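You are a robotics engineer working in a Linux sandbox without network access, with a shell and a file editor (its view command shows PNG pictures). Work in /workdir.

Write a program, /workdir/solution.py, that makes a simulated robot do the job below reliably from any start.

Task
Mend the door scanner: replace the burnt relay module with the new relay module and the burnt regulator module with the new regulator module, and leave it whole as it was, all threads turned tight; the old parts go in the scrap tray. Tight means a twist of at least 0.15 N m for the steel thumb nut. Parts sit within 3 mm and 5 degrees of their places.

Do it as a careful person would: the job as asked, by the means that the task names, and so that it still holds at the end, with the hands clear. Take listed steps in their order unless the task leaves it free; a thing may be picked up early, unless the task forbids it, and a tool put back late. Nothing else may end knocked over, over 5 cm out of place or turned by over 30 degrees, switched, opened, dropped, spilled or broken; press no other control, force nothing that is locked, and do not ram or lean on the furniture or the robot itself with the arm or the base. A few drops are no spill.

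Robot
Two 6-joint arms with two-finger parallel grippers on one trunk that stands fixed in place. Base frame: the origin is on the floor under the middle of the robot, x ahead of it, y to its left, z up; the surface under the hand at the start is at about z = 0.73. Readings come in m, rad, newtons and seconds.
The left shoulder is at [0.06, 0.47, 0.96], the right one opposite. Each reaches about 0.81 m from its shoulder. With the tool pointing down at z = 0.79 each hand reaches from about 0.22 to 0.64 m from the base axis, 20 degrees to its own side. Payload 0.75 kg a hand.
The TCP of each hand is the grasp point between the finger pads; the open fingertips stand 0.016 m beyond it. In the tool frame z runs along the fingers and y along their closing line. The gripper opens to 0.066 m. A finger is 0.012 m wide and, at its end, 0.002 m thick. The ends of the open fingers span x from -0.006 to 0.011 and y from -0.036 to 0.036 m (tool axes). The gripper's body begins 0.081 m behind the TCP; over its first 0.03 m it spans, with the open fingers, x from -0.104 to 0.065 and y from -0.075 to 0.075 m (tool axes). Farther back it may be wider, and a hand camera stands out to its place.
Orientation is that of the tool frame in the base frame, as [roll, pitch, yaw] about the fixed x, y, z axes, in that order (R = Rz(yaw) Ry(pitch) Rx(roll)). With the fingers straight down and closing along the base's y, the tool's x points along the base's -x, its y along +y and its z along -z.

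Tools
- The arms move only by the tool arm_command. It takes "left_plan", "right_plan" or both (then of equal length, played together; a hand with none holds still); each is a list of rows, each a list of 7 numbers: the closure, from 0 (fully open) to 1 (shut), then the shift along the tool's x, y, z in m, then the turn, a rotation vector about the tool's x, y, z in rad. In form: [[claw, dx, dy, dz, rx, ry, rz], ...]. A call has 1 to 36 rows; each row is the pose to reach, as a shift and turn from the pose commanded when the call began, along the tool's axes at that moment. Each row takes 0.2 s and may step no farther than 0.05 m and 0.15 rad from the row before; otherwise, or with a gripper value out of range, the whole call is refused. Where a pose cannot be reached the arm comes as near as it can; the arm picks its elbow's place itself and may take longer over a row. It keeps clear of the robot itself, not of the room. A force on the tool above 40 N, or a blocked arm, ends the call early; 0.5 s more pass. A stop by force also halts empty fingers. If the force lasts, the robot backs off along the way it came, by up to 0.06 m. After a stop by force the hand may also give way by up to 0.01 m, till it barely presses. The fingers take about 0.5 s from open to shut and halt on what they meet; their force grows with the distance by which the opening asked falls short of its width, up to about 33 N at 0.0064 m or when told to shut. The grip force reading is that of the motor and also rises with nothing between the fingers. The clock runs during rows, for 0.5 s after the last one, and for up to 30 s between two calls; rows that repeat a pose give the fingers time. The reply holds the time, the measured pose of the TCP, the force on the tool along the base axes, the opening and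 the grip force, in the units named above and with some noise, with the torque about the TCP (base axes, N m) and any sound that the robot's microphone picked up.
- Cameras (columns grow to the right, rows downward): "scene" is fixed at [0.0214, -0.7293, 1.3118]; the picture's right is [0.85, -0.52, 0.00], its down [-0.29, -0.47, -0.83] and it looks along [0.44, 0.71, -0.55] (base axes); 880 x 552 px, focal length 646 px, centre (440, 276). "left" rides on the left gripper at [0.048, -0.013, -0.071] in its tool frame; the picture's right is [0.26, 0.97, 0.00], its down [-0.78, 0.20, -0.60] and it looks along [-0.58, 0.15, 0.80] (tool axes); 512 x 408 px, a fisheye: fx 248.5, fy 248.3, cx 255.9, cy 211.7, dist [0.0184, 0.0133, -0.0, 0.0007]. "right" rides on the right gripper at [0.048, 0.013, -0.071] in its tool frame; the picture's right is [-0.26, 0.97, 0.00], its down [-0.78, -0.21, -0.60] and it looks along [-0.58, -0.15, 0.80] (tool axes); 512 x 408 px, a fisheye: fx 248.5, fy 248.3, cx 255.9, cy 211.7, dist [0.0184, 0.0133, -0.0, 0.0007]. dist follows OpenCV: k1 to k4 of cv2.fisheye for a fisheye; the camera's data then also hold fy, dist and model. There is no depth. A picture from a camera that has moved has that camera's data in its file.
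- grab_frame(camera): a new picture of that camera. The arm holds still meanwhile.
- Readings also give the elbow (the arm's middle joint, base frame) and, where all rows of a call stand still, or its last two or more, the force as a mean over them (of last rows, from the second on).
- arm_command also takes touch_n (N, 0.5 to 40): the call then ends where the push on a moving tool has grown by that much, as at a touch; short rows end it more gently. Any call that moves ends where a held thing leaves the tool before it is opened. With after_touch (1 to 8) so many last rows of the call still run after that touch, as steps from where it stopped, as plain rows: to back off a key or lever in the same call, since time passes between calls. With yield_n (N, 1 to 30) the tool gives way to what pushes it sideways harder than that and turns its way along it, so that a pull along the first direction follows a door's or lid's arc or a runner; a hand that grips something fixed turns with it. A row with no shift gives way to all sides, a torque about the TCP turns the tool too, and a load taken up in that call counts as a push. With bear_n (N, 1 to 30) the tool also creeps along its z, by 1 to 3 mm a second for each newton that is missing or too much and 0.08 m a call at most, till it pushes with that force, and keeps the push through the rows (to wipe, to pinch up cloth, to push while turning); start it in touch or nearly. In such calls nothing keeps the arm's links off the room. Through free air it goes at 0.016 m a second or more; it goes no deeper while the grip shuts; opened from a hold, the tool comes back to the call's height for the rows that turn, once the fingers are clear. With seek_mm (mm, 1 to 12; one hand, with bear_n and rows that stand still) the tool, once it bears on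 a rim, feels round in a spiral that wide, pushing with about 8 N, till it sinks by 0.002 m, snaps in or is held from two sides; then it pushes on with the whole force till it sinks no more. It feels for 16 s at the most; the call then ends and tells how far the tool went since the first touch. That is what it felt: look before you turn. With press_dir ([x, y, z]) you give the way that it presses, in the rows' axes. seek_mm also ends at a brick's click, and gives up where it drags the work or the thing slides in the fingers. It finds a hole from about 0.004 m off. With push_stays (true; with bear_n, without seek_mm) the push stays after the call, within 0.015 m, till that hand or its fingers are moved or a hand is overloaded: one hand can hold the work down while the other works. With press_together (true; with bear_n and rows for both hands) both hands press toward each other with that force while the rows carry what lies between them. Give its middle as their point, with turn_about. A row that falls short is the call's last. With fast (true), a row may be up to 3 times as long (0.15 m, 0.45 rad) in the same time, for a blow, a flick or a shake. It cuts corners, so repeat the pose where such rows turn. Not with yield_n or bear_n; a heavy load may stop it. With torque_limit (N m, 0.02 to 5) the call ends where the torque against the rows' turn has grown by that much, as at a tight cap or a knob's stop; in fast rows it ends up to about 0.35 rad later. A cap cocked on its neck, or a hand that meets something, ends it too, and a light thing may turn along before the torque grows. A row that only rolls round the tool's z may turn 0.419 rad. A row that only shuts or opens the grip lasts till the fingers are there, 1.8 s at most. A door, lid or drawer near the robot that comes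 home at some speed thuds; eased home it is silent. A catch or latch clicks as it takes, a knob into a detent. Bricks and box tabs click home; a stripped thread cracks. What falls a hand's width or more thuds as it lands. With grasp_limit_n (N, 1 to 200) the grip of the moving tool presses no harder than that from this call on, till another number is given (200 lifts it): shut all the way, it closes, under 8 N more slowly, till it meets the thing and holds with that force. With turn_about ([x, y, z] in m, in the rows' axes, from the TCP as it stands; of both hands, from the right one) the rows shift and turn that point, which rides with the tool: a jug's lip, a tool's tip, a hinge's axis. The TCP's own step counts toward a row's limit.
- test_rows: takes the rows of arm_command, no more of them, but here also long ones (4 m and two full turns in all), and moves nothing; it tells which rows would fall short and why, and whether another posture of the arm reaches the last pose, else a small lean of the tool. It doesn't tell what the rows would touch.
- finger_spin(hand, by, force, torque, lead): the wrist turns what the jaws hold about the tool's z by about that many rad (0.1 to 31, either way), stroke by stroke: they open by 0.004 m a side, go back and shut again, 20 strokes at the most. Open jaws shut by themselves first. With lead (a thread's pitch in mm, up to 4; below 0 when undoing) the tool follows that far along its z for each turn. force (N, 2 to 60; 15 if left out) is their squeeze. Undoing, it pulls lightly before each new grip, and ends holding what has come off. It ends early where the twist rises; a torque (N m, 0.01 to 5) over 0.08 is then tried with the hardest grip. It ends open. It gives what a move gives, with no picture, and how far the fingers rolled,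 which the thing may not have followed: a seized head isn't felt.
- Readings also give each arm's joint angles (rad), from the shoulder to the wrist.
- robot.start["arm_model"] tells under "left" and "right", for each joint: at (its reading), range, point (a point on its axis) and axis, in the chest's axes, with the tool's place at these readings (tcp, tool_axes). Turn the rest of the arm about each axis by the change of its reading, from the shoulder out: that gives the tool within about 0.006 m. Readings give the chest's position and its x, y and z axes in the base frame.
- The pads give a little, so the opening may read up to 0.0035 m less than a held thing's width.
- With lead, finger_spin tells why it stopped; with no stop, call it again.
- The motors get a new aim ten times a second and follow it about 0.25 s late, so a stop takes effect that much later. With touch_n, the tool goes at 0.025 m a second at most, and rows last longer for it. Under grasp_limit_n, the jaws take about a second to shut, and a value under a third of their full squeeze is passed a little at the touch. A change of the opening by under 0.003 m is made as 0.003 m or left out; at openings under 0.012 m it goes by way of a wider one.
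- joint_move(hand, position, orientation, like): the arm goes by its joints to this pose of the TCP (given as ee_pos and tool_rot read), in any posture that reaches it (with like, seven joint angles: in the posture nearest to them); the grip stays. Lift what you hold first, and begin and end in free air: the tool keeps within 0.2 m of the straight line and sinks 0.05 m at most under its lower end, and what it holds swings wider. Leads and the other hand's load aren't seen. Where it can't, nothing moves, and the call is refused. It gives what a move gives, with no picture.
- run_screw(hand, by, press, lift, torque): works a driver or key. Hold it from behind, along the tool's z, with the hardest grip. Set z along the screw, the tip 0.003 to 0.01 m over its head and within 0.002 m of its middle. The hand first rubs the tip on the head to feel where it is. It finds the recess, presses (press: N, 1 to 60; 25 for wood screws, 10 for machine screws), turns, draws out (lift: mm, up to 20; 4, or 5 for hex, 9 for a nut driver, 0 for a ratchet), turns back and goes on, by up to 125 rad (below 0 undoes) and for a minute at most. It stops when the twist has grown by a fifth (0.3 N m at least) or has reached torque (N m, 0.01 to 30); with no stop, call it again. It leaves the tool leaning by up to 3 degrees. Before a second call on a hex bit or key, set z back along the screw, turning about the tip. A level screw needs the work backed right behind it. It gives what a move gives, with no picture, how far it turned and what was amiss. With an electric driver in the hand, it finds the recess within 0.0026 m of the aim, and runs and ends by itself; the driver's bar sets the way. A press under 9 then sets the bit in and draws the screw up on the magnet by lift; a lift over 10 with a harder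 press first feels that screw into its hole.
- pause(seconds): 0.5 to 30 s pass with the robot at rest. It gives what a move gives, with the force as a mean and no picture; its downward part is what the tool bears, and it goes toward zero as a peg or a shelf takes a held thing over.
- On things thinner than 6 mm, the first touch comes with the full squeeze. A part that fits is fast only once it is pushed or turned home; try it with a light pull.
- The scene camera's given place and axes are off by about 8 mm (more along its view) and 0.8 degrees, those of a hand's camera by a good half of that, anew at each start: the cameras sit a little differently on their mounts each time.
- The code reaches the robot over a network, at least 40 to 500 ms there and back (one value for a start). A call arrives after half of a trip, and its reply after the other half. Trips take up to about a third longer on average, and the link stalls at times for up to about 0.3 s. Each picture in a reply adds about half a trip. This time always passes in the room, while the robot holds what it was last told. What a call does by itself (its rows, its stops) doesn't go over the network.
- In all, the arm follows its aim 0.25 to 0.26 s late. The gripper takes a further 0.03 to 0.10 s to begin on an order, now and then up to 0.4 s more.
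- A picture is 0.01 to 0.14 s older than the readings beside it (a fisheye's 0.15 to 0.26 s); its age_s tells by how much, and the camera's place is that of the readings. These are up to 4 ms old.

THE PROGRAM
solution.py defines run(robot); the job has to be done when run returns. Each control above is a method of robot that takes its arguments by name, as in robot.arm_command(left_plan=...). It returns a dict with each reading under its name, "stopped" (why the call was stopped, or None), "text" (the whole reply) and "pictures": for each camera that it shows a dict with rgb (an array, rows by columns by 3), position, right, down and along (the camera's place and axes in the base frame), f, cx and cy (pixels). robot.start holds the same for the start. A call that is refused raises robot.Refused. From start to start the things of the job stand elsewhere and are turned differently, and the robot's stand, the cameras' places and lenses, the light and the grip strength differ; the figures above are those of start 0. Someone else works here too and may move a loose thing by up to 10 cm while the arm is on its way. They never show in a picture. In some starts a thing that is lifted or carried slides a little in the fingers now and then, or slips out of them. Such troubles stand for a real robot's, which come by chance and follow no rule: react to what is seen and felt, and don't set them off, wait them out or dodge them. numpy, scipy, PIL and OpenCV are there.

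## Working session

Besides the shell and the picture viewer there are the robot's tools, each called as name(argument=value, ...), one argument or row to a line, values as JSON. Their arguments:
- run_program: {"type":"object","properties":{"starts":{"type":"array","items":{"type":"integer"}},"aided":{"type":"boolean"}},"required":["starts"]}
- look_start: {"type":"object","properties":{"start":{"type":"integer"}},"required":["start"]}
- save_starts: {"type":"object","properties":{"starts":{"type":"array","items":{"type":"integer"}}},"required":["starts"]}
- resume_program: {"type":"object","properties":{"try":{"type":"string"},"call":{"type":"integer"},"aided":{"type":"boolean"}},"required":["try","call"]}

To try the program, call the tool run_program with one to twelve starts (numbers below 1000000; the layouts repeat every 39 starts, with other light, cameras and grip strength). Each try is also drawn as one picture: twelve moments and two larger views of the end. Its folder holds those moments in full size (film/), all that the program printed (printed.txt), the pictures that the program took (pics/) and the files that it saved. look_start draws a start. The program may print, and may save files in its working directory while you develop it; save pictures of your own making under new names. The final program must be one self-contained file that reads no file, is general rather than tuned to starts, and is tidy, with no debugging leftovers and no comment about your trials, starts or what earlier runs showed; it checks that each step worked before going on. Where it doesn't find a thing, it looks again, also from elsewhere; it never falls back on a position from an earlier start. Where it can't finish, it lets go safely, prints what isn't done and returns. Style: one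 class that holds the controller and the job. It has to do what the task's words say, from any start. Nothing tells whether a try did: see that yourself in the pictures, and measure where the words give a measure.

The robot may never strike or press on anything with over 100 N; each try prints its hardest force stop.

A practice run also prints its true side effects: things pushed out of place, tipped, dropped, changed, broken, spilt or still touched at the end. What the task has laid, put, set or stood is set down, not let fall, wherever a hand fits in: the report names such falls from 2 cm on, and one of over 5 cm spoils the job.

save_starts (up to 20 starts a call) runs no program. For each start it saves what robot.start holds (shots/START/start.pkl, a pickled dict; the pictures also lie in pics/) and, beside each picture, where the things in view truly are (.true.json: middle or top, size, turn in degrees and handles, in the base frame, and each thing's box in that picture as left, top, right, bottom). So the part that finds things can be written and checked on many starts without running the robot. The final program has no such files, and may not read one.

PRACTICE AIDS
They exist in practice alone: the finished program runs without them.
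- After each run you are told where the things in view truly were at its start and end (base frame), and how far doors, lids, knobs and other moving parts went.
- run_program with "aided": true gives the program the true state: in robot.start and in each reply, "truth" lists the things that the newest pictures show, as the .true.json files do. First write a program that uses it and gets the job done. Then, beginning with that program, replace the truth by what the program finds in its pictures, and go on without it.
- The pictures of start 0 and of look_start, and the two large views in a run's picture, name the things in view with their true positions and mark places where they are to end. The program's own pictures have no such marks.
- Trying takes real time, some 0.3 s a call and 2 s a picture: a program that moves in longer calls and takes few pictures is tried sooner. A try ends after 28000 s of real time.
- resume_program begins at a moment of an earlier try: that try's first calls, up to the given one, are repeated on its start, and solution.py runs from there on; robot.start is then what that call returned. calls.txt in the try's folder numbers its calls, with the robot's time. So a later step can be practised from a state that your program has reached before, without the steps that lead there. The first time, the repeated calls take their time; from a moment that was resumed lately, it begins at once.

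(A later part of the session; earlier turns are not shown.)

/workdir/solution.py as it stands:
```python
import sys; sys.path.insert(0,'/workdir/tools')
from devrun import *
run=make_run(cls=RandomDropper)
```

View /workdir/view/m1.png

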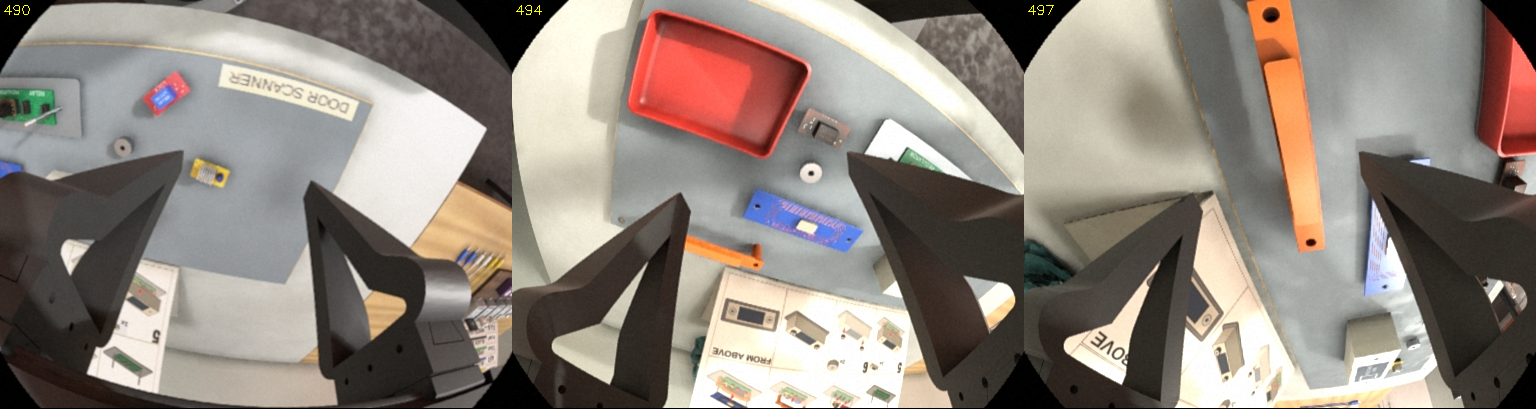

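```bash
cd /workdir && cp tools/mend.py backup/mend_038.py && mkdir -p backup/src_038 && cp src/*.py backup/src_038/ && wc -l src/*.py && cat build.sh dev.sh && cat src/1_geo.py
```

```text
  428 src/1_geo.py
  219 src/2_arm.py
  362 src/3_ctl.py
  608 src/4_job.py
 1617 total
#!/bin/sh
cd /workdir; cat src/1_geo.py src/2_arm.py src/3_ctl.py src/4_job.py > tools/mend.py
if [ "$1" = final ]; then cp tools/mend.py solution.py; fi
#!/bin/sh
# usage: dev.sh "args for make_run"
cd /workdir; ./build.sh
cat > solution.py <<X
import sys; sys.path.insert(0,'/workdir/tools')
from devrun import *
run=make_run($1)
X
"""Mend the door scanner: swap its two burnt modules for the new ones and close it up again.

The arms are soft and their readings are off, so all fine work goes by the hand cameras: models of the parts are
fitted to the edges in each picture, and one Kalman filter keeps the parts' poses together with the arms' errors.
A hand's pose is that of the point midway between its fingertips.
"""
from functools import cache
from itertools import combinations, islice, product
from operator import itemgetter
from types import SimpleNamespace

import cv2
import numpy as np
from scipy.linalg import block_diag
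from scipy.spatial.transform import Rotation

MM = 0.001
UP = np.array([0.0, 0.0, 1.0])
DOWN = np.diag([-1.0, 1.0, -1.0])
BOARD_TOP = 0.741
BOARD_COLOUR = (110, 125, 140)
first_of = itemgetter(0)


# Poses

def turn(vector):
    return Rotation.from_rotvec(vector).as_matrix()


def turn_of(matrix):
    return Rotation.from_matrix(matrix[:3, :3]).as_rotvec()


def yaw_of(pose):
    return np.arctan2(pose[1, 0] - pose[0, 1], pose[0, 0] + pose[1, 1])


def frame(place=(0, 0, 0), axes=np.eye(3)):
    pose = np.eye(4)
    pose[:3, :3], pose[:3, 3] = axes, place
    return pose


def standing(place, yaw=0.0, height=BOARD_TOP):
    return frame((place[0], place[1], height), turn(yaw * UP))


def inverse(pose):
    return frame(-pose[:3, :3].T @ pose[:3, 3], pose[:3, :3].T)


def apply(pose, points):
    return np.asarray(points) @ pose[:3, :3].T + pose[:3, 3]


def unit(vectors):
    return vectors / (np.linalg.norm(vectors, axis=-1, keepdims=True) + 1e-12)


def nudge(step, pivot):
    """The motion that turns by step[3:] about the pivot and shifts by step[:3]."""
    axes = turn(step[3:])
    return frame(pivot + step[:3] - axes @ pivot, axes)


def moved(pose, shift, twist=(0, 0, 0)):
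    return nudge(np.r_[shift, twist], pose[:3, 3]) @ pose


def raised(pose, height):
    return moved(pose, height * UP)


def backed(pose, distance):
    return pose @ frame(-distance * UP)


def tilt_of(pose):
    return np.arccos(np.clip(pose[2, 2], -1, 1))


def difference(goal, pose):
    """The shift and turn, in the outer frame's axes, that lead from a pose to a goal."""
    return np.r_[goal[:3, 3] - pose[:3, 3], turn_of(goal[:3, :3] @ pose[:3, :3].T)]


def spiral(count, gap):
    """Level shifts that begin with none and spread evenly outward."""
    numbers = np.arange(count)
    return gap * np.sqrt(numbers)[:, None] * np.c_[np.cos(2.4 * numbers), np.sin(2.4 * numbers), 0 * numbers]


def carried(lever):
    """What turns a nudge about one point into the same nudge about a point this far from it."""
    return np.block([[np.eye(3), np.cross(np.eye(3), lever).T], [np.zeros((3, 3)), np.eye(3)]])


# Shapes. A solid is a row: round or not, middle, half sizes, colour, and the weight of its edges in a fit, which is
# negative for bare metal, whose brightness can't be foretold. A body is a pair of solids and their pose.

def block(x, y, across, along, foot, top, colour=(0, 0, 0), weight=1):
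    return [0, *(MM * np.array([x, y, (foot + top) / 2, across / 2, along / 2, (top - foot) / 2])), *colour, weight]


def disc(x, y, diameter, foot, top, colour, weight=1):
    return [1, *block(x, y, diameter, diameter, foot, top, colour, weight)[1:]]


def bounds(bodies):
    """The lowest and the highest corner of the upright box round bodies."""
    signs = np.array(list(product((-1, 1), repeat=3)))[:, None]
    points = np.vstack([apply(pose, solids[:, 1:4] + signs * solids[:, 4:7]).reshape(-1, 3) for solids, pose in bodies])
    return points.min(0), points.max(0)


def middle_of(bodies):
    return np.mean(bounds(bodies), 0)


def gap_between(box, other):
    return np.maximum(other[0] - box[1], box[0] - other[1])[..., :2].max(-1)


def crossings(solids, pose, origins, directions):
    """How far rays go till they enter, and till they leave, the extent of each solid along each of its axes."""
    origin = apply(inverse(pose), origins)[:, None] - solids[:, 1:4]
    way = (directions @ pose[:3, :3] + 1e-12)[:, None]
    middle, half = -origin / way, solids[:, 4:7] / np.abs(way)
    near, far = middle - half, middle + half
    discs = solids[:, 0] == 1
    flat = (way[..., :2] ** 2).sum(-1)
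    closest = -(origin[:, discs, :2] * way[..., :2]).sum(-1) / flat
    chord = closest ** 2 - ((origin[:, discs, :2] ** 2).sum(-1) - solids[discs, 4] ** 2) / flat
    chord = np.where(chord > 0, np.sqrt(np.abs(chord)), -np.inf)
    near[:, discs, :2], far[:, discs, :2] = (closest - chord)[..., None], (closest + chord)[..., None]
    return near, far


def cast(eye, directions, bodies):
    """Depth, colour and face number of what rays meet first among bodies."""
    count = len(directions)
    depth, colour, face = np.full(count, np.inf), np.full((count, 3), BOARD_COLOUR, float), np.full(count, -1)
    for number, (solids, pose) in enumerate(bodies):
        near, far = crossings(solids, pose, eye[None], directions)
        enter = near.max(-1)
        enter[(enter > far.min(-1)) | (enter < 0)] = np.inf
        first, each = enter.argmin(1), np.arange(count)
        side, nearer = near[each, first].argmax(-1), enter[each, first] < depth
        depth[nearer] = enter[each, first][nearer]
        colour[nearer] = (solids[first, 7:10] * np.where(np.abs(pose[2, side]) > 0.7, 1, 0.7)[:, None])[nearer]
        face[nearer] = (1000 * number + 3 * first + side)[nearer]
    return depth, colour, face


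def overlap(points, way, bodies, margin=0.0):
    """How far points must go this way to be past all bodies by a margin."""
    most = -np.inf
    for solids, pose in bodies:
        solids = solids + margin * np.isin(np.arange(11), (4, 5, 6))
        size = np.linalg.norm(np.abs(solids[:, 1:4]) + solids[:, 4:7], axis=1).max()
        near, far = crossings(solids, pose, points[np.linalg.norm(np.cross(points - pose[:3, 3], way), axis=1) < size], way[None])
        most = far.min(-1)[far.min(-1) > near.max(-1)].max(initial=most)
    return most


def outline(solids, eye, spacing):
    """Points, tangents and solid numbers along the edges of solids, as seen from an eye in their frame."""
    points, tangents, owners = [], [], []
    for number, solid in enumerate(solids):
        middle, half = solid[1:4], solid[4:7]
        step = spacing * np.linalg.norm(middle - eye)
        levels = (1, -1) if half[2] > 0.3 * MM else (1,)
        lines = []
        if solid[0]:
            angle = np.linspace(0, 2 * np.pi, max(10, int(2 * np.pi * half[0] / step)), endpoint=False)
            ring = np.c_[np.cos(angle), np.sin(angle), 0 * angle]
            for level in levels:
                points.append(middle + half * (ring + level * UP))
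                tangents.append(np.cross(UP, ring))
            towards = eye - middle
            spread = np.arccos(half[0] / max(half[0], np.hypot(*towards[:2])))
            for angle in np.arctan2(towards[1], towards[0]) + np.array([-spread, spread]):
                lines.append(([np.cos(angle), np.sin(angle), 0], 2))
        else:
            for a in (-1, 1):
                lines += [([0, a, level], 0) for level in levels] + [([a, 0, level], 1) for level in levels]
                lines += [([a, b, 0], 2) for b in (-1, 1)]
        for corner, axis in lines:
            count = min(int(2 * half[axis] / step + 0.3), 40)
            along = (np.arange(count) + 0.7) / (count + 0.4) * 2 - 1
            points.append(middle + half * (corner + along[:, None] * np.eye(3)[axis]))
            tangents.append(np.tile(np.eye(3)[axis], (count, 1)))
        owners += [number] * (sum(map(len, points)) - len(owners))
    return np.vstack(points), np.vstack(tangents), np.array(owners, int)


def skeleton(bodies):
    """Points along all edges of bodies."""
    return np.vstack([apply(pose, outline(solids, 10 * UP, 0.0008)[0]) for solids, pose in bodies] + [np.zeros((0, 3))])


def struts(corners, count):
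    """Points along the lines between all corners of a convex shape."""
    return np.vstack([np.linspace(first, last, count) for first, last in combinations(corners, 2)])


def lying(solids, tilt):
    """The pose in which solids, tilted by this rotation vector, rest on the origin."""
    points = skeleton([(solids, frame(axes=turn(tilt)))])
    return frame(-np.r_[(points.min(0) + points.max(0))[:2] / 2, points[:, 2].min()], turn(tilt))


# Pictures

def project(lens, points):
    """Pixels of points given in a fisheye's frame."""
    side = np.hypot(points[:, 0], points[:, 1]) + 1e-12
    angle = np.arctan2(side, points[:, 2])
    radius = angle * np.polyval([*lens["dist"][::-1], 1], angle ** 2)
    return points[:, :2] * (radius / side)[:, None] * [lens["f"], lens["fy"]] + [lens["cx"], lens["cy"]]


def rays(lens, pixels):
    """Unit rays in a fisheye's frame through pixels."""
    flat = (pixels - [lens["cx"], lens["cy"]]) / [lens["f"], lens["fy"]]
    angle = radius = np.linalg.norm(flat, axis=1) + 1e-12
    for _ in range(8):
        angle = radius / np.polyval([*lens["dist"][::-1], 1], angle ** 2)
    return np.c_[flat * (np.sin(angle) / radius)[:, None], np.cos(angle)]


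def pixels_of(view, points):
    return project(view.lens, apply(inverse(view.pose), points))


def tone(rgb):
    """Log colours, with brightness counting less than hue so that shadows matter little."""
    logs = np.log(np.asarray(rgb, np.float32) + 12)
    return logs - 0.6 * logs.mean(-1, keepdims=True)


def sample(image, pixels):
    pixels = pixels.astype(np.float32)
    return cv2.remap(image, pixels[..., 0], pixels[..., 1], cv2.INTER_LINEAR, borderMode=cv2.BORDER_REPLICATE)


def contrast(change, expected):
    """The part of a change of tone that is as expected, and the size expected; where none is, any change will do."""
    size, grey = np.linalg.norm(expected, axis=-1), expected.mean(-1, keepdims=True)
    hue = expected - grey
    way = unit(hue + grey * np.minimum(grey ** 2 / ((hue ** 2).mean(-1, keepdims=True) + 1e-9), 1))
    along = np.where(size > 0, (change * way).sum(-1), np.linalg.norm(change, axis=-1))
    return along, np.where(size > 0, np.minimum(size, 0.7), 0.3)


def edges_seen(view, bodies, others, spacing=0.016):
    """The bodies' edge points that the view should show, with the change of tone expected across each."""
    eye, found = view.pose[:3, 3], []
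    for number, (solids, pose) in enumerate(bodies):
        point, tangent, owner = outline(solids, apply(inverse(pose), eye), spacing)
        found.append((apply(pose, point), tangent @ pose[:3, :3].T, 1000 * number + 3 * owner, solids[owner, 10]))
    points, tangents, owners, weights = map(np.concatenate, zip(*found))
    pixels = pixels_of(view, points)
    along = pixels_of(view, points + MM * tangents) - pixels
    normals, reach = unit(along[:, ::-1] * [1, -1]), np.linalg.norm(points - eye, axis=1)
    beside = pixels + np.array([-2.2, -0.15, 0.15, 2.2])[:, None, None] * normals
    depth, colour, face = cast(eye, rays(view.lens, beside.reshape(-1, 2)) @ view.pose[:3, :3].T, bodies + others)
    depth, colour, face = depth.reshape(4, -1), colour.reshape(4, -1, 3), face.reshape(4, -1)
    own = ((face >= owners) & (face < owners + 3) & (np.abs(depth - reach) < 2 * MM))[1:3].any(0)
    change = (tone(colour[2]) - tone(colour[1])) * (weights > 0)[:, None]
    alone = np.abs(colour[[0, 3]] - colour[[1, 2]]).max((0, 2)) < 1
    size = np.where(weights < 0, 1, np.linalg.norm(change, axis=1))
    weights = np.abs(weights) * np.where(alone, 1, 0.3) * np.minimum(size / 0.4, 1) ** 2
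    keep = own & (face[1] != face[2]) & (size > 0.05)
    keep &= (sample(view.clear, pixels[None])[0] > 0) & (np.linalg.norm(along, axis=1) * reach > 0.06)
    return SimpleNamespace(points=points[keep], normals=normals[keep], change=change[keep], owners=owners[keep],
                           weights=weights[keep])


def edges_of(view, bodies, others):
    """The edges of bodies that move as one among others, as a function of their motion."""
    return lambda motion: edges_seen(view, [(solids, motion @ pose) for solids, pose in bodies], others)


def slopes(view, points, pivot):
    """Pixels of points, and how they shift with each part of a nudge."""
    pixels = pixels_of(view, points)
    shifted = [pixels_of(view, apply(nudge(step, pivot), points)) for step in 1e-5 * np.eye(6)]
    return pixels, (np.stack(shifted, -1) - pixels[..., None]) / 1e-5


def measure(view, edges, pixels, span):
    """How far along its normal each edge lies from its pixel, and how clearly it shows."""
    steps = np.arange(-span - 2, span + 2.1, 0.5)
    each = np.arange(len(pixels))
    line = pixels[:, None] + steps[:, None] * edges.normals[:, None]
    aside = edges.normals[:, None, ::-1] * [1, -1]
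    profile = sum(sample(view.rgb, line + k * aside) for k in (-1, 0, 1)) / 3
    change = tone(profile[:, 4:]) - tone(profile[:, :-4])
    response, size = contrast(change, edges.change[:, None])
    match = response / (np.linalg.norm(change, axis=2) + 1e-6)
    peak = (response[:, 1:-1] >= response[:, :-2]) & (response[:, 1:-1] >= response[:, 2:])
    clarity = (np.clip(response / (0.03 + 0.35 * size), 0, 1) * np.clip(2 * match - 0.5, 0, 1))[:, 1:-1] * peak
    best = (clarity * np.exp(-0.5 * (steps[3:-3] / span) ** 2)).argmax(1)
    local = profile[each[:, None], np.clip(best[:, None] + 3 + np.arange(-5, 6), 0, len(steps) - 1)]
    rise = np.einsum("nsc,nc->ns", np.diff(local, axis=1), unit(local[:, 8] - local[:, 2]))
    rise = np.clip(rise - 0.3 * rise.max(1, keepdims=True), 0, None) ** 2
    offset = steps[best + 3] + (rise * (np.arange(-4.5, 5) / 2)).sum(1) / (rise.sum(1) + 1e-9)
    return offset, clarity[each, best]


def search(view, edges, pivot, root):
    """The nudge, among those that the spread allows, that lays the edges best on the picture."""
    rng = np.random.default_rng(0)
    pixels, slope = slopes(view, edges.points, pivot)
    width = np.sqrt(((slope @ root) ** 2).sum((1, 2)).mean())
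    best, scale = np.zeros((1, 6)), 1.0
    while width * scale > 1.2:
        blur = np.clip(width * scale / 5, 1, 3)
        tries = best[rng.integers(len(best), size=1000)] + scale * rng.normal(size=(1000, 6))
        tries[:len(best)] = best
        few = rng.permutation(len(pixels))[:200]
        smooth = cv2.GaussianBlur(view.tones, (0, 0), blur)
        spots = pixels[few] + np.tensordot(tries @ root.T, slope[few], (1, 2))
        across = (0.7 + blur) * edges.normals[few]
        response, size = contrast(sample(smooth, spots + across) - sample(smooth, spots - across), edges.change[few])
        score = np.clip(response / (0.03 + 0.5 * size), -0.2, 1) @ edges.weights[few] / edges.weights[few].sum()
        best = tries[np.argsort(0.004 * (tries ** 2).sum(1) - score)[:15]]
        scale *= 0.55
    return root @ best[0]


def share_of(edges, found):
    """The share of edges found, in which the few short ones that fix a long thing's place count as much as the rest."""
    moments = [(edges.normals.T * weights) @ edges.normals + 0.03 * weights.sum() * np.eye(2)
               for weights in (edges.weights * found, edges.weights)]
    return np.sqrt(np.linalg.det(moments[0]) / np.linalg.det(moments[1]))


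def fit(view, model, pivot, root, motion=None):
    """Move a model till its edges lie on the view's picture, beginning with the given motion or with a search.

    root is a square root of the covariance of the nudge about the pivot. Returns the motion, the share of the edges
    found in place (None if they are out of sight), and the covariance that is left.
    """
    unseen = np.eye(4), None, root @ root.T
    if motion is None:
        edges = model(np.eye(4))
        if len(edges.points) < 12:
            return unseen
        motion = nudge(search(view, edges, pivot, root), pivot)
    for spans in ((4, 3, 3), (2.5, 2, 2)):
        edges, start = model(motion), inverse(motion)
        if len(edges.points) < 12:
            return unseen
        for span in spans:
            pixels, slope = slopes(view, apply(motion @ start, edges.points), apply(motion, pivot))
            offsets, found = measure(view, edges, pixels, span)
            rows = np.einsum("ni,nij->nj", edges.normals, slope) @ root
            gone = np.linalg.solve(root, np.r_[apply(motion, pivot) - pivot, turn_of(motion)])
            step = np.zeros(6)
            for _ in range(5):
                weighted = rows.T * edges.weights * found / (1 + ((offsets - rows @ step) / (0.35 * span)) ** 2) ** 2
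                normal = weighted @ rows + np.eye(6)
                step = np.linalg.solve(normal, weighted @ offsets - gone)
            motion = nudge(root @ step, apply(motion, pivot)) @ motion
    return motion, share_of(edges, found * (np.abs(offsets - rows @ step) < 1)), root @ np.linalg.inv(normal) @ root.T


def resemblance(view, bodies, others):
    """The correlation between the picture's colours and those expected of bodies and what lies round them."""
    corners = pixels_of(view, np.array(list(product(*zip(*bounds(bodies))))))
    pixels = np.array(list(product(*np.linspace(corners.min(0), corners.max(0), 30).T)))
    pixels = pixels[sample(view.clear, pixels[None])[0] > 0]
    if len(pixels) < 200:
        return 0
    colours = cast(view.pose[:3, 3], rays(view.lens, pixels) @ view.pose[:3, :3].T, bodies + others)[1]
    expected, seen = (unit((tones - tones.mean(0)).ravel()) for tones in (tone(colours), sample(view.tones, pixels[None])[0]))
    return expected @ seen


def grain(tones):
    """How clearly and in which direction tones change, whichever side is the brighter."""
    rows, columns = np.gradient(tones, axis=(0, 1))
    doubled = ((rows + 1j * columns) ** 2).sum(2)
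    return np.dstack([doubled.real, doubled.imag]) / (np.abs(doubled)[..., None] + 0.001)


def correlate(image, pattern):
    return sum(cv2.filter2D(image[..., k], -1, pattern[..., k]) for k in range(image.shape[2]))


def look_alikes(view, bodies, area, level, count):
    """Scores and poses of the spots in an area, this far over the board, that look most like the bodies from above."""
    cell, eye = np.linalg.norm(bounds(bodies)[1][:2]) / 12, 50 * UP
    across = cell * np.arange(-16, 17)
    directions = unit(np.array(list(product(across, across, [0]))) - eye)
    depth, _, face = cast(eye, directions, bodies)
    height = BOARD_TOP + level + eye[2] - np.median(depth[face >= 0])
    xs, ys = (np.arange(first - 8 * cell, last + 8 * cell, cell) for first, last in zip(*area))
    grid = np.stack(np.meshgrid(xs, ys, [height], indexing="ij"), -1)[:, :, 0]
    pixels = pixels_of(view, grid.reshape(-1, 3)).reshape(len(xs), len(ys), 2)
    clear = sample(view.clear, pixels) > 0
    if not clear.any():
        return []
    tones = sample(cv2.GaussianBlur(view.tones, (0, 0), 0.3 * view.lens["f"] * cell / (view.pose[2, 3] - height)), pixels)
    lines = grain(tones) * clear[..., None]
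    tones = (tones - np.median(tones[clear], axis=0)) * clear[..., None]
    yaws, scores = np.arange(24) * np.pi / 12, []
    for yaw in yaws:
        _, colour, face = cast(eye, directions @ turn(yaw * UP), bodies)
        support = cv2.dilate((face >= 0).reshape(33, 33).astype(np.float32), np.ones((7, 7)))
        support /= support.sum()
        pattern = cv2.GaussianBlur(tone(colour).reshape(33, 33, 3), (0, 0), 0.6)
        drawing = grain(pattern)
        pattern -= np.tensordot(support, pattern)
        own = np.tensordot(support, pattern ** 2).sum()
        seen = cv2.filter2D((tones ** 2).sum(2), -1, support) - (cv2.filter2D(tones, -1, support) ** 2).sum(2)
        scores.append(correlate(tones, support[..., None] * pattern) / np.sqrt(own * (seen + 0.2 * own))
                      + correlate(lines, drawing) / np.linalg.norm(drawing, axis=2).sum())
    best, found = np.max(scores, 0) * clear, []
    while len(found) < count and best.max() > 0.3:
        spot = np.unravel_index(best.argmax(), best.shape)
        yaw = yaws[np.argmax([score[spot] for score in scores])]
        found.append((best[spot], standing(grid[spot], yaw, BOARD_TOP + level)))
        best[np.linalg.norm(grid - grid[spot], axis=2) < 8 * cell] = 0
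    return found
```

```bash
cd /workdir && cat src/2_arm.py
```

```text
# The arms

JOINTS = [0, 1, 3, 4, 5, 6]
TIPS = frame((0.0033, 0, 0.0163))
WRIST = np.array([-0.0033, 0, -0.2163])
OPEN = 0.066
MOUNTS = {"left": frame((0.0447, -0.0128, -0.0871), turn((-0.544, -0.4188, 1.2642))),
          "right": frame((0.0447, 0.0128, -0.0871), turn((-0.4485, -0.5824, 1.7594)))}
FINGER_EDGES = MM * np.array([[(2.7, 0.1, 0.1), (-2.9, 0, -0.1)], [(-6, 0.3, -3.2), (-24.5, 5.4, -55.2)],
                              [(13.1, 18, -39.4), (5.5, 2.8, -2.6)]])
FINGER_HULLS = [MM * np.array([(5.7, 0, 0.7), (5.7, 2, 0.7), (-5.3, 0, 0.7), (-28, 6, -66), (16, 23, -51), (16, 4, -51)]),
                MM * np.array([(x, y, z) for x, z in ((15, -40), (22, -49), (21, -62), (7, -94), (-27, -94), (-27, -66))
                               for y in (3, 30)])]
# The fronts of the gripper's rail, of the box that stands out on one side and of the camera on the other
BODY_FACES = [MM * np.array(list(product(xs, (-y, y), [z])))
              for xs, y, z in (((-32, 32), 75, -95), ((-105, -32), 25, -105), ((25, 62), 35, -69))]
# An arm's errors: its stand (6), its joints' zeros (6), their sag (4) and its camera's mount (6)
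ERROR_SPREAD = np.array([0.01] * 3 + [0.004, 0.004, 0.05] + [0.02] * 3 + [0.04] * 3 + [0.02] * 4
                        + [0.004, 0.003, 0.005] + [0.005] * 3)
WOBBLE = np.array([0.0004] * 3 + [0.003] * 3)
# By joint: N m for each rad of lag, the lag that friction causes, and how much that lag varies
STIFFNESS = np.array([80, 330, 230, 50, 100, 10])
SLACK = np.array([0.002, 0.014, 0.006, 0.002, 0.004, 0.004])
JERK = np.array([0.001, 0.002, 0.004, 0.002, 0.003, 0.003])


def forward(arm, angles):
    """The hand's pose at these joint angles, and its Jacobian."""
    motion, axes, points = np.eye(4), [], []
    for axis, point, axes_turned in zip(arm.axes, arm.points, turn(arm.axes * (angles - arm.rest)[:, None])):
        axes.append(motion[:3, :3] @ axis)
        points.append(apply(motion, point))
        motion = motion @ frame(point - axes_turned @ point, axes_turned)
    pose = motion @ arm.tips
    return pose, np.c_[np.cross(axes, pose[:3, 3] - points), axes].T


def stretch(arm, pose):
    """The way from the shoulder to the wrist."""
    return apply(pose, WRIST) - arm.points[1]


def solve(arm, goal, angles):
    """Joint angles near the given ones that bring the hand nearest to a goal."""
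    way = stretch(arm, goal)
    goal = moved(goal, unit(way) * min(0, 0.597 - np.linalg.norm(way)))
    for _ in range(40):
        pose, slope = forward(arm, angles)
        step = np.linalg.solve(slope.T @ slope + 1e-5 * np.eye(6), slope.T @ difference(goal, pose))
        angles = angles + step * min(1, 0.4 / (np.abs(step).max() + 1e-12))
        angles[2] = max(angles[2], 0.22)
        if np.abs(step).max() < 1e-5:
            break
    return angles


def true_pose(arm, angles, errors):
    """Where the hand truly is at these joint readings, given the arm's errors."""
    pose, slope = forward(arm, angles)
    lever = slope[2] + np.cross(slope[3:].T, -0.116 * pose[:3, 2])[:, 2]
    sag = np.r_[0, errors[12:16] * lever[1:5], 0]
    return nudge(errors[:6], np.array([0.45, 0, 0.78])) @ forward(arm, angles + errors[6:12] + sag)[0]


def mount(hand, errors):
    return moved(MOUNTS[hand.name], errors[16:19], errors[19:22])


def camera_at(view, errors):
    return true_pose(view.hand.arm, view.angles, errors) @ mount(view.hand, errors)


def camera_pose(picture):
    axes = np.array([picture["right"], picture["down"], picture["along"]]).T
    return frame(picture["position"], Rotation.from_matrix(axes).as_matrix())


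def finger_edges(view, pose, width):
    """The fingers' outline, as a function of their motion."""
    points, tangents = [], []
    for side in (1, -1):
        for (first, last), count in zip(FINGER_EDGES * [1, side, 1] + [0, side * width / 2, 0], (5, 22, 18)):
            points.append(np.linspace(first, last, count))
            tangents.append(np.tile(side * unit(first - last), (count, 1)))
    points, tangents = np.vstack(points), np.vstack(tangents)
    along = pixels_of(view, apply(pose, points + MM * tangents)) - pixels_of(view, apply(pose, points))
    change = np.tile(tone([130, 135, 140]) - tone([45, 45, 45]), (len(points), 1))
    return lambda motion: SimpleNamespace(points=apply(motion @ pose, points), normals=unit(along[:, ::-1] * [1, -1]),
                                          change=change, weights=np.ones(len(points)))


def hand_points(*widths):
    """Points all over the hand, with its fingers at each of these widths."""
    finger = np.vstack([struts(FINGER_HULLS[0], 13), struts(FINGER_HULLS[1][::2] + [0, 0.027, 0], 3)])
    return np.vstack([(finger + [0, width / 2, 0]) * [1, side, 1] for width, side in product(widths, (1, -1))]
                     + [struts(face, 12) for face in BODY_FACES])


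def crowding(pose, widths, bodies):
    """How far a hand must back off from a pose to be clear of bodies, with its fingers at each of these widths."""
    return max(0, overlap(apply(pose, hand_points(*widths)), -pose[:3, 2], bodies, 0.0013))


def strain(arm, poses):
    """How badly these poses suit an arm: without end if they are too far from it or too near."""
    wrists = poses[..., :3, :3] @ WRIST + poses[..., :3, 3]
    ways = wrists - arm.points[1]
    reach, room = np.linalg.norm(ways, axis=-1), np.linalg.norm([ways[..., :2], wrists[..., :2]], axis=-1).min(0)
    cost = 10 * np.maximum(reach - 0.565, 0) + 0.02 * (poses[..., :3, 0] * unit(ways)).sum(-1)
    return np.where((reach < 0.582) & (room > 0.22), cost, np.inf)


def grasps_of(pinches, lean):
    """Cost, width and pose of each way to put the fingers on these pinches, leaning about their line by up to so much."""
    leans = 0.08 * np.arange(-round(lean / 0.08), round(lean / 0.08) + 1)
    return [(0.3 * (each is not pinches[0]), each.width, backed(each.pose @ frame(axes=turn(flip * UP) @ turn((0, by, 0))), -DEPTH))
            for each, flip, by in product(pinches, (0, np.pi), leans)]


def tipping(grasp):
    """The least tilt, as a rotation vector, with which a thing in this grasp comes down before the hand does."""
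    steepest = 0.81 if grasp[2, 0] > 0 else 0.88
    return max(0, np.pi - tilt_of(grasp) - steepest) * unit(np.cross(UP, grasp[:3, 2]))


# The parts, in mm. pinches: the pairs of faces by which the fingers can take a part, the usual one first; seat: its
# place on the back plate; mouth: how far over its seat it first meets its studs or sockets; keyed: its ends differ.

def part(solids, pinches=(), seat=(0, 0, 0), mouth=0, weight=0, keyed=False):
    return dict(solids=np.array(solids, float), pinches=pinches, seat=frame(MM * np.array(seat)), mouth=MM * mouth,
                weight=weight, keyed=keyed)


def pinch(middle, width, twist):
    return SimpleNamespace(pose=frame(MM * np.array(middle), turn(twist) @ DOWN), width=MM * width)


ACROSS, ALONG, EDGEWAYS = (0, 0, np.pi / 2), (0, 0, 0), (np.pi / 2, 0, 0)


def module(solids, top, across, along, y):
    return part(solids, [top, pinch((0, 0, 8.8), along, ALONG), pinch((0, 0, 8.8), across, ACROSS)], (0, y, 10), 7.8, keyed=True)


def relay(board, cube, weight):
    return module([block(0, 0, 26, 48, 8, 9.6, board, weight), block(2, 0, 15.6, 20, 9.6, 23.8, cube, weight),
                   block(0, 18.5, 8.1, 5.6, 0, 8, BLACK, weight), block(0, -18.5, 13.2, 5.6, 0, 8, BLACK, weight)],
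                  pinch((2, 0, 18), 15.6, ACROSS), 26, 48, 28)


def regulator(board, sink, can, weight):
    return module([block(0, 0, 24, 42, 8, 9.6, board, weight), block(2, 3, 15, 18, 9.6, 24, sink, -0.3 * weight),
                   disc(3.1, -13, 7.5, 9.6, 20.5, can, 0.5 * weight), block(0, 15.5, 15.7, 5.6, 0, 8, BLACK, weight),
                   block(0, -15.5, 5.6, 5.6, 0, 8, BLACK, weight)], pinch((2, 3, 18), 15, ACROSS), 24, 42, -29)


def holes(top):
    return [disc(0, y, 7, top, top + 0.1, (40, 40, 40), 2) for y in (-66, 66)]


def thumb_nut(y):
    return part([disc(0, 0, 23.3, 4.3, 14, STEEL, -0.5), disc(0, 0, 12, 0, 4.3, STEEL, -0.3)]
                + [disc(0, 0, 6.45, z, z + 0.1, (60, 60, 60), 2) for z in (14, -0.1)],
                [pinch((0, 0, 9), 23.3, yaw * UP) for yaw in np.arange(4) * np.pi / 4], (0, y, 60), 11)


BLACK, CHARRED, STEEL, RED, ORANGE = (25, 25, 25), (45, 42, 42), (150, 150, 155), (190, 45, 45), (220, 110, 30)
SOCKETS = ((46.5, 12.3), (9.5, 17), (-13.5, 19.9), (-44.5, 9.5))
PARTS = {
    "scanner": part([block(0, 0, 76, 196, 0, 6, (160, 170, 190)), block(0, 0, 46, 114, 6, 9.6, (20, 100, 60))]
                    + [disc(0, y, 5.2, 6, 71, STEEL, -0.3) for y in (-66, 66)]
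                    + [block(0, y, across, 9, 9.6, 17.5, (45, 45, 48)) for y, across in SOCKETS],
                    [pinch((0, 0, 43), 58, ACROSS)], weight=6.4),
    "burnt relay": relay((70, 45, 42), CHARRED, 0.3),
    "burnt regulator": regulator((70, 60, 42), CHARRED, CHARRED, 0.3),
    "new relay": relay((170, 30, 35), (45, 75, 190), 1),
    "new regulator": regulator((200, 165, 40), STEEL, (70, 70, 130), 1),
    "clamp": part([block(0, 0, 18, 148, 29, 33, ORANGE), block(0, 0, 15, 90, 33, 39, ORANGE, 0.5)]
                  + [disc(0, y, 12, 0, 29, ORANGE, 0.5) for y in (-66, 66)] + holes(33),
                  [pinch((0, 0, 33), 18, ACROSS)] + [pinch((0, y, 9), 12, ALONG) for y in (-66, 66)], (0, 0, 6), 65),
    "coil board": part([block(0, 0, 44, 152, 7, 9, (35, 60, 160)), block(0, 0, 14, 24, 9, 14.2, (175, 175, 160))]
                       + [disc(0, y, 12, 0, 7, (190, 190, 190), 0.5) for y in (-66, 66)] + holes(9) + holes(-0.1),
                       [pinch((0, 0, 13.5), 14, ACROSS), pinch((0, 0, 13.5), 24, ALONG), pinch((0, 0, 8), 44, ACROSS)]
                       + [pinch((0, y, 2), 12, ALONG) for y in (-66, 66)], (0, 0, 39), 32),
    "cover": part([block(0, 0, 58, 170, 0, 54, (215, 215, 205)), block(0, 0, 44, 90, 54, 54.1, (35, 60, 100))] + holes(54),
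                  [pinch((0, 0, 44), 58, ACROSS), pinch((0, 0, 27), 54, EDGEWAYS)], (0, 0, 6), 13.7),
    "left nut": thumb_nut(66),
    "right nut": thumb_nut(-66),
    "scrap tray": part([block(0, 0, 94, 144, 0, 4, RED, 0.3)] + [block(x, 0, 3, 150, 0, 28, RED) for x in (-48.5, 48.5)]
                       + [block(0, y, 100, 3, 0, 28, RED) for y in (-73.5, 73.5)]),
}
# The board round the scanner's place with the table under it, and the leaflet that leans behind it
SURROUNDINGS = [(np.array([block(-12, 0, 325, 800, -11, 0), block(0, 0, 2000, 2000, -200, -11)]), np.eye(4)),
                (np.array([block(0, 0, 20, 600, 0, 330)]), frame((0.165, 0, -0.011), turn((0, 0.61, 0))))]
STACK = ("cover", "coil board", "clamp")
PITCH = 1 * MM
THREAD = 6 * MM
TIGHT = 0.15

# The work
AREA = np.array([[0.15, -0.55], [0.66, 0.55]])
BOARD = np.array([[-0.165, -0.39], [0.135, 0.39]])
WORK_X = 0.375
FLAT = np.array([1, 1, 0, 0, 0, 12.0])
IN_HAND = np.array([0.002, 0.0004, 0.0015, 0.012, 0.04, 0.012])
ANYHOW = np.array([0.01, 0.01, 0.01, 0.15, 0.15, 0.15])
SURE = 0.35
LIKELY = 0.45
MARGIN = 0.012
ROLL = 2.8
LEAN = 0.48
DEPTH = 0.005
EMPTY = 0.006
# How a fallen part may lie, the likeliest ways first, and how high over the board
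RESTS = [(0, 0, 0), (0, 1.65, 0), (0, np.pi, 0), (0, 0.8, 0), (0, 2.4, 0), (0.5, 0, 0), (1.3, 0, 0), (2.4, 0, 0)]
LEVELS = [0, 0.03, 0.06]
FIRM, LIGHT = 200, 14
```

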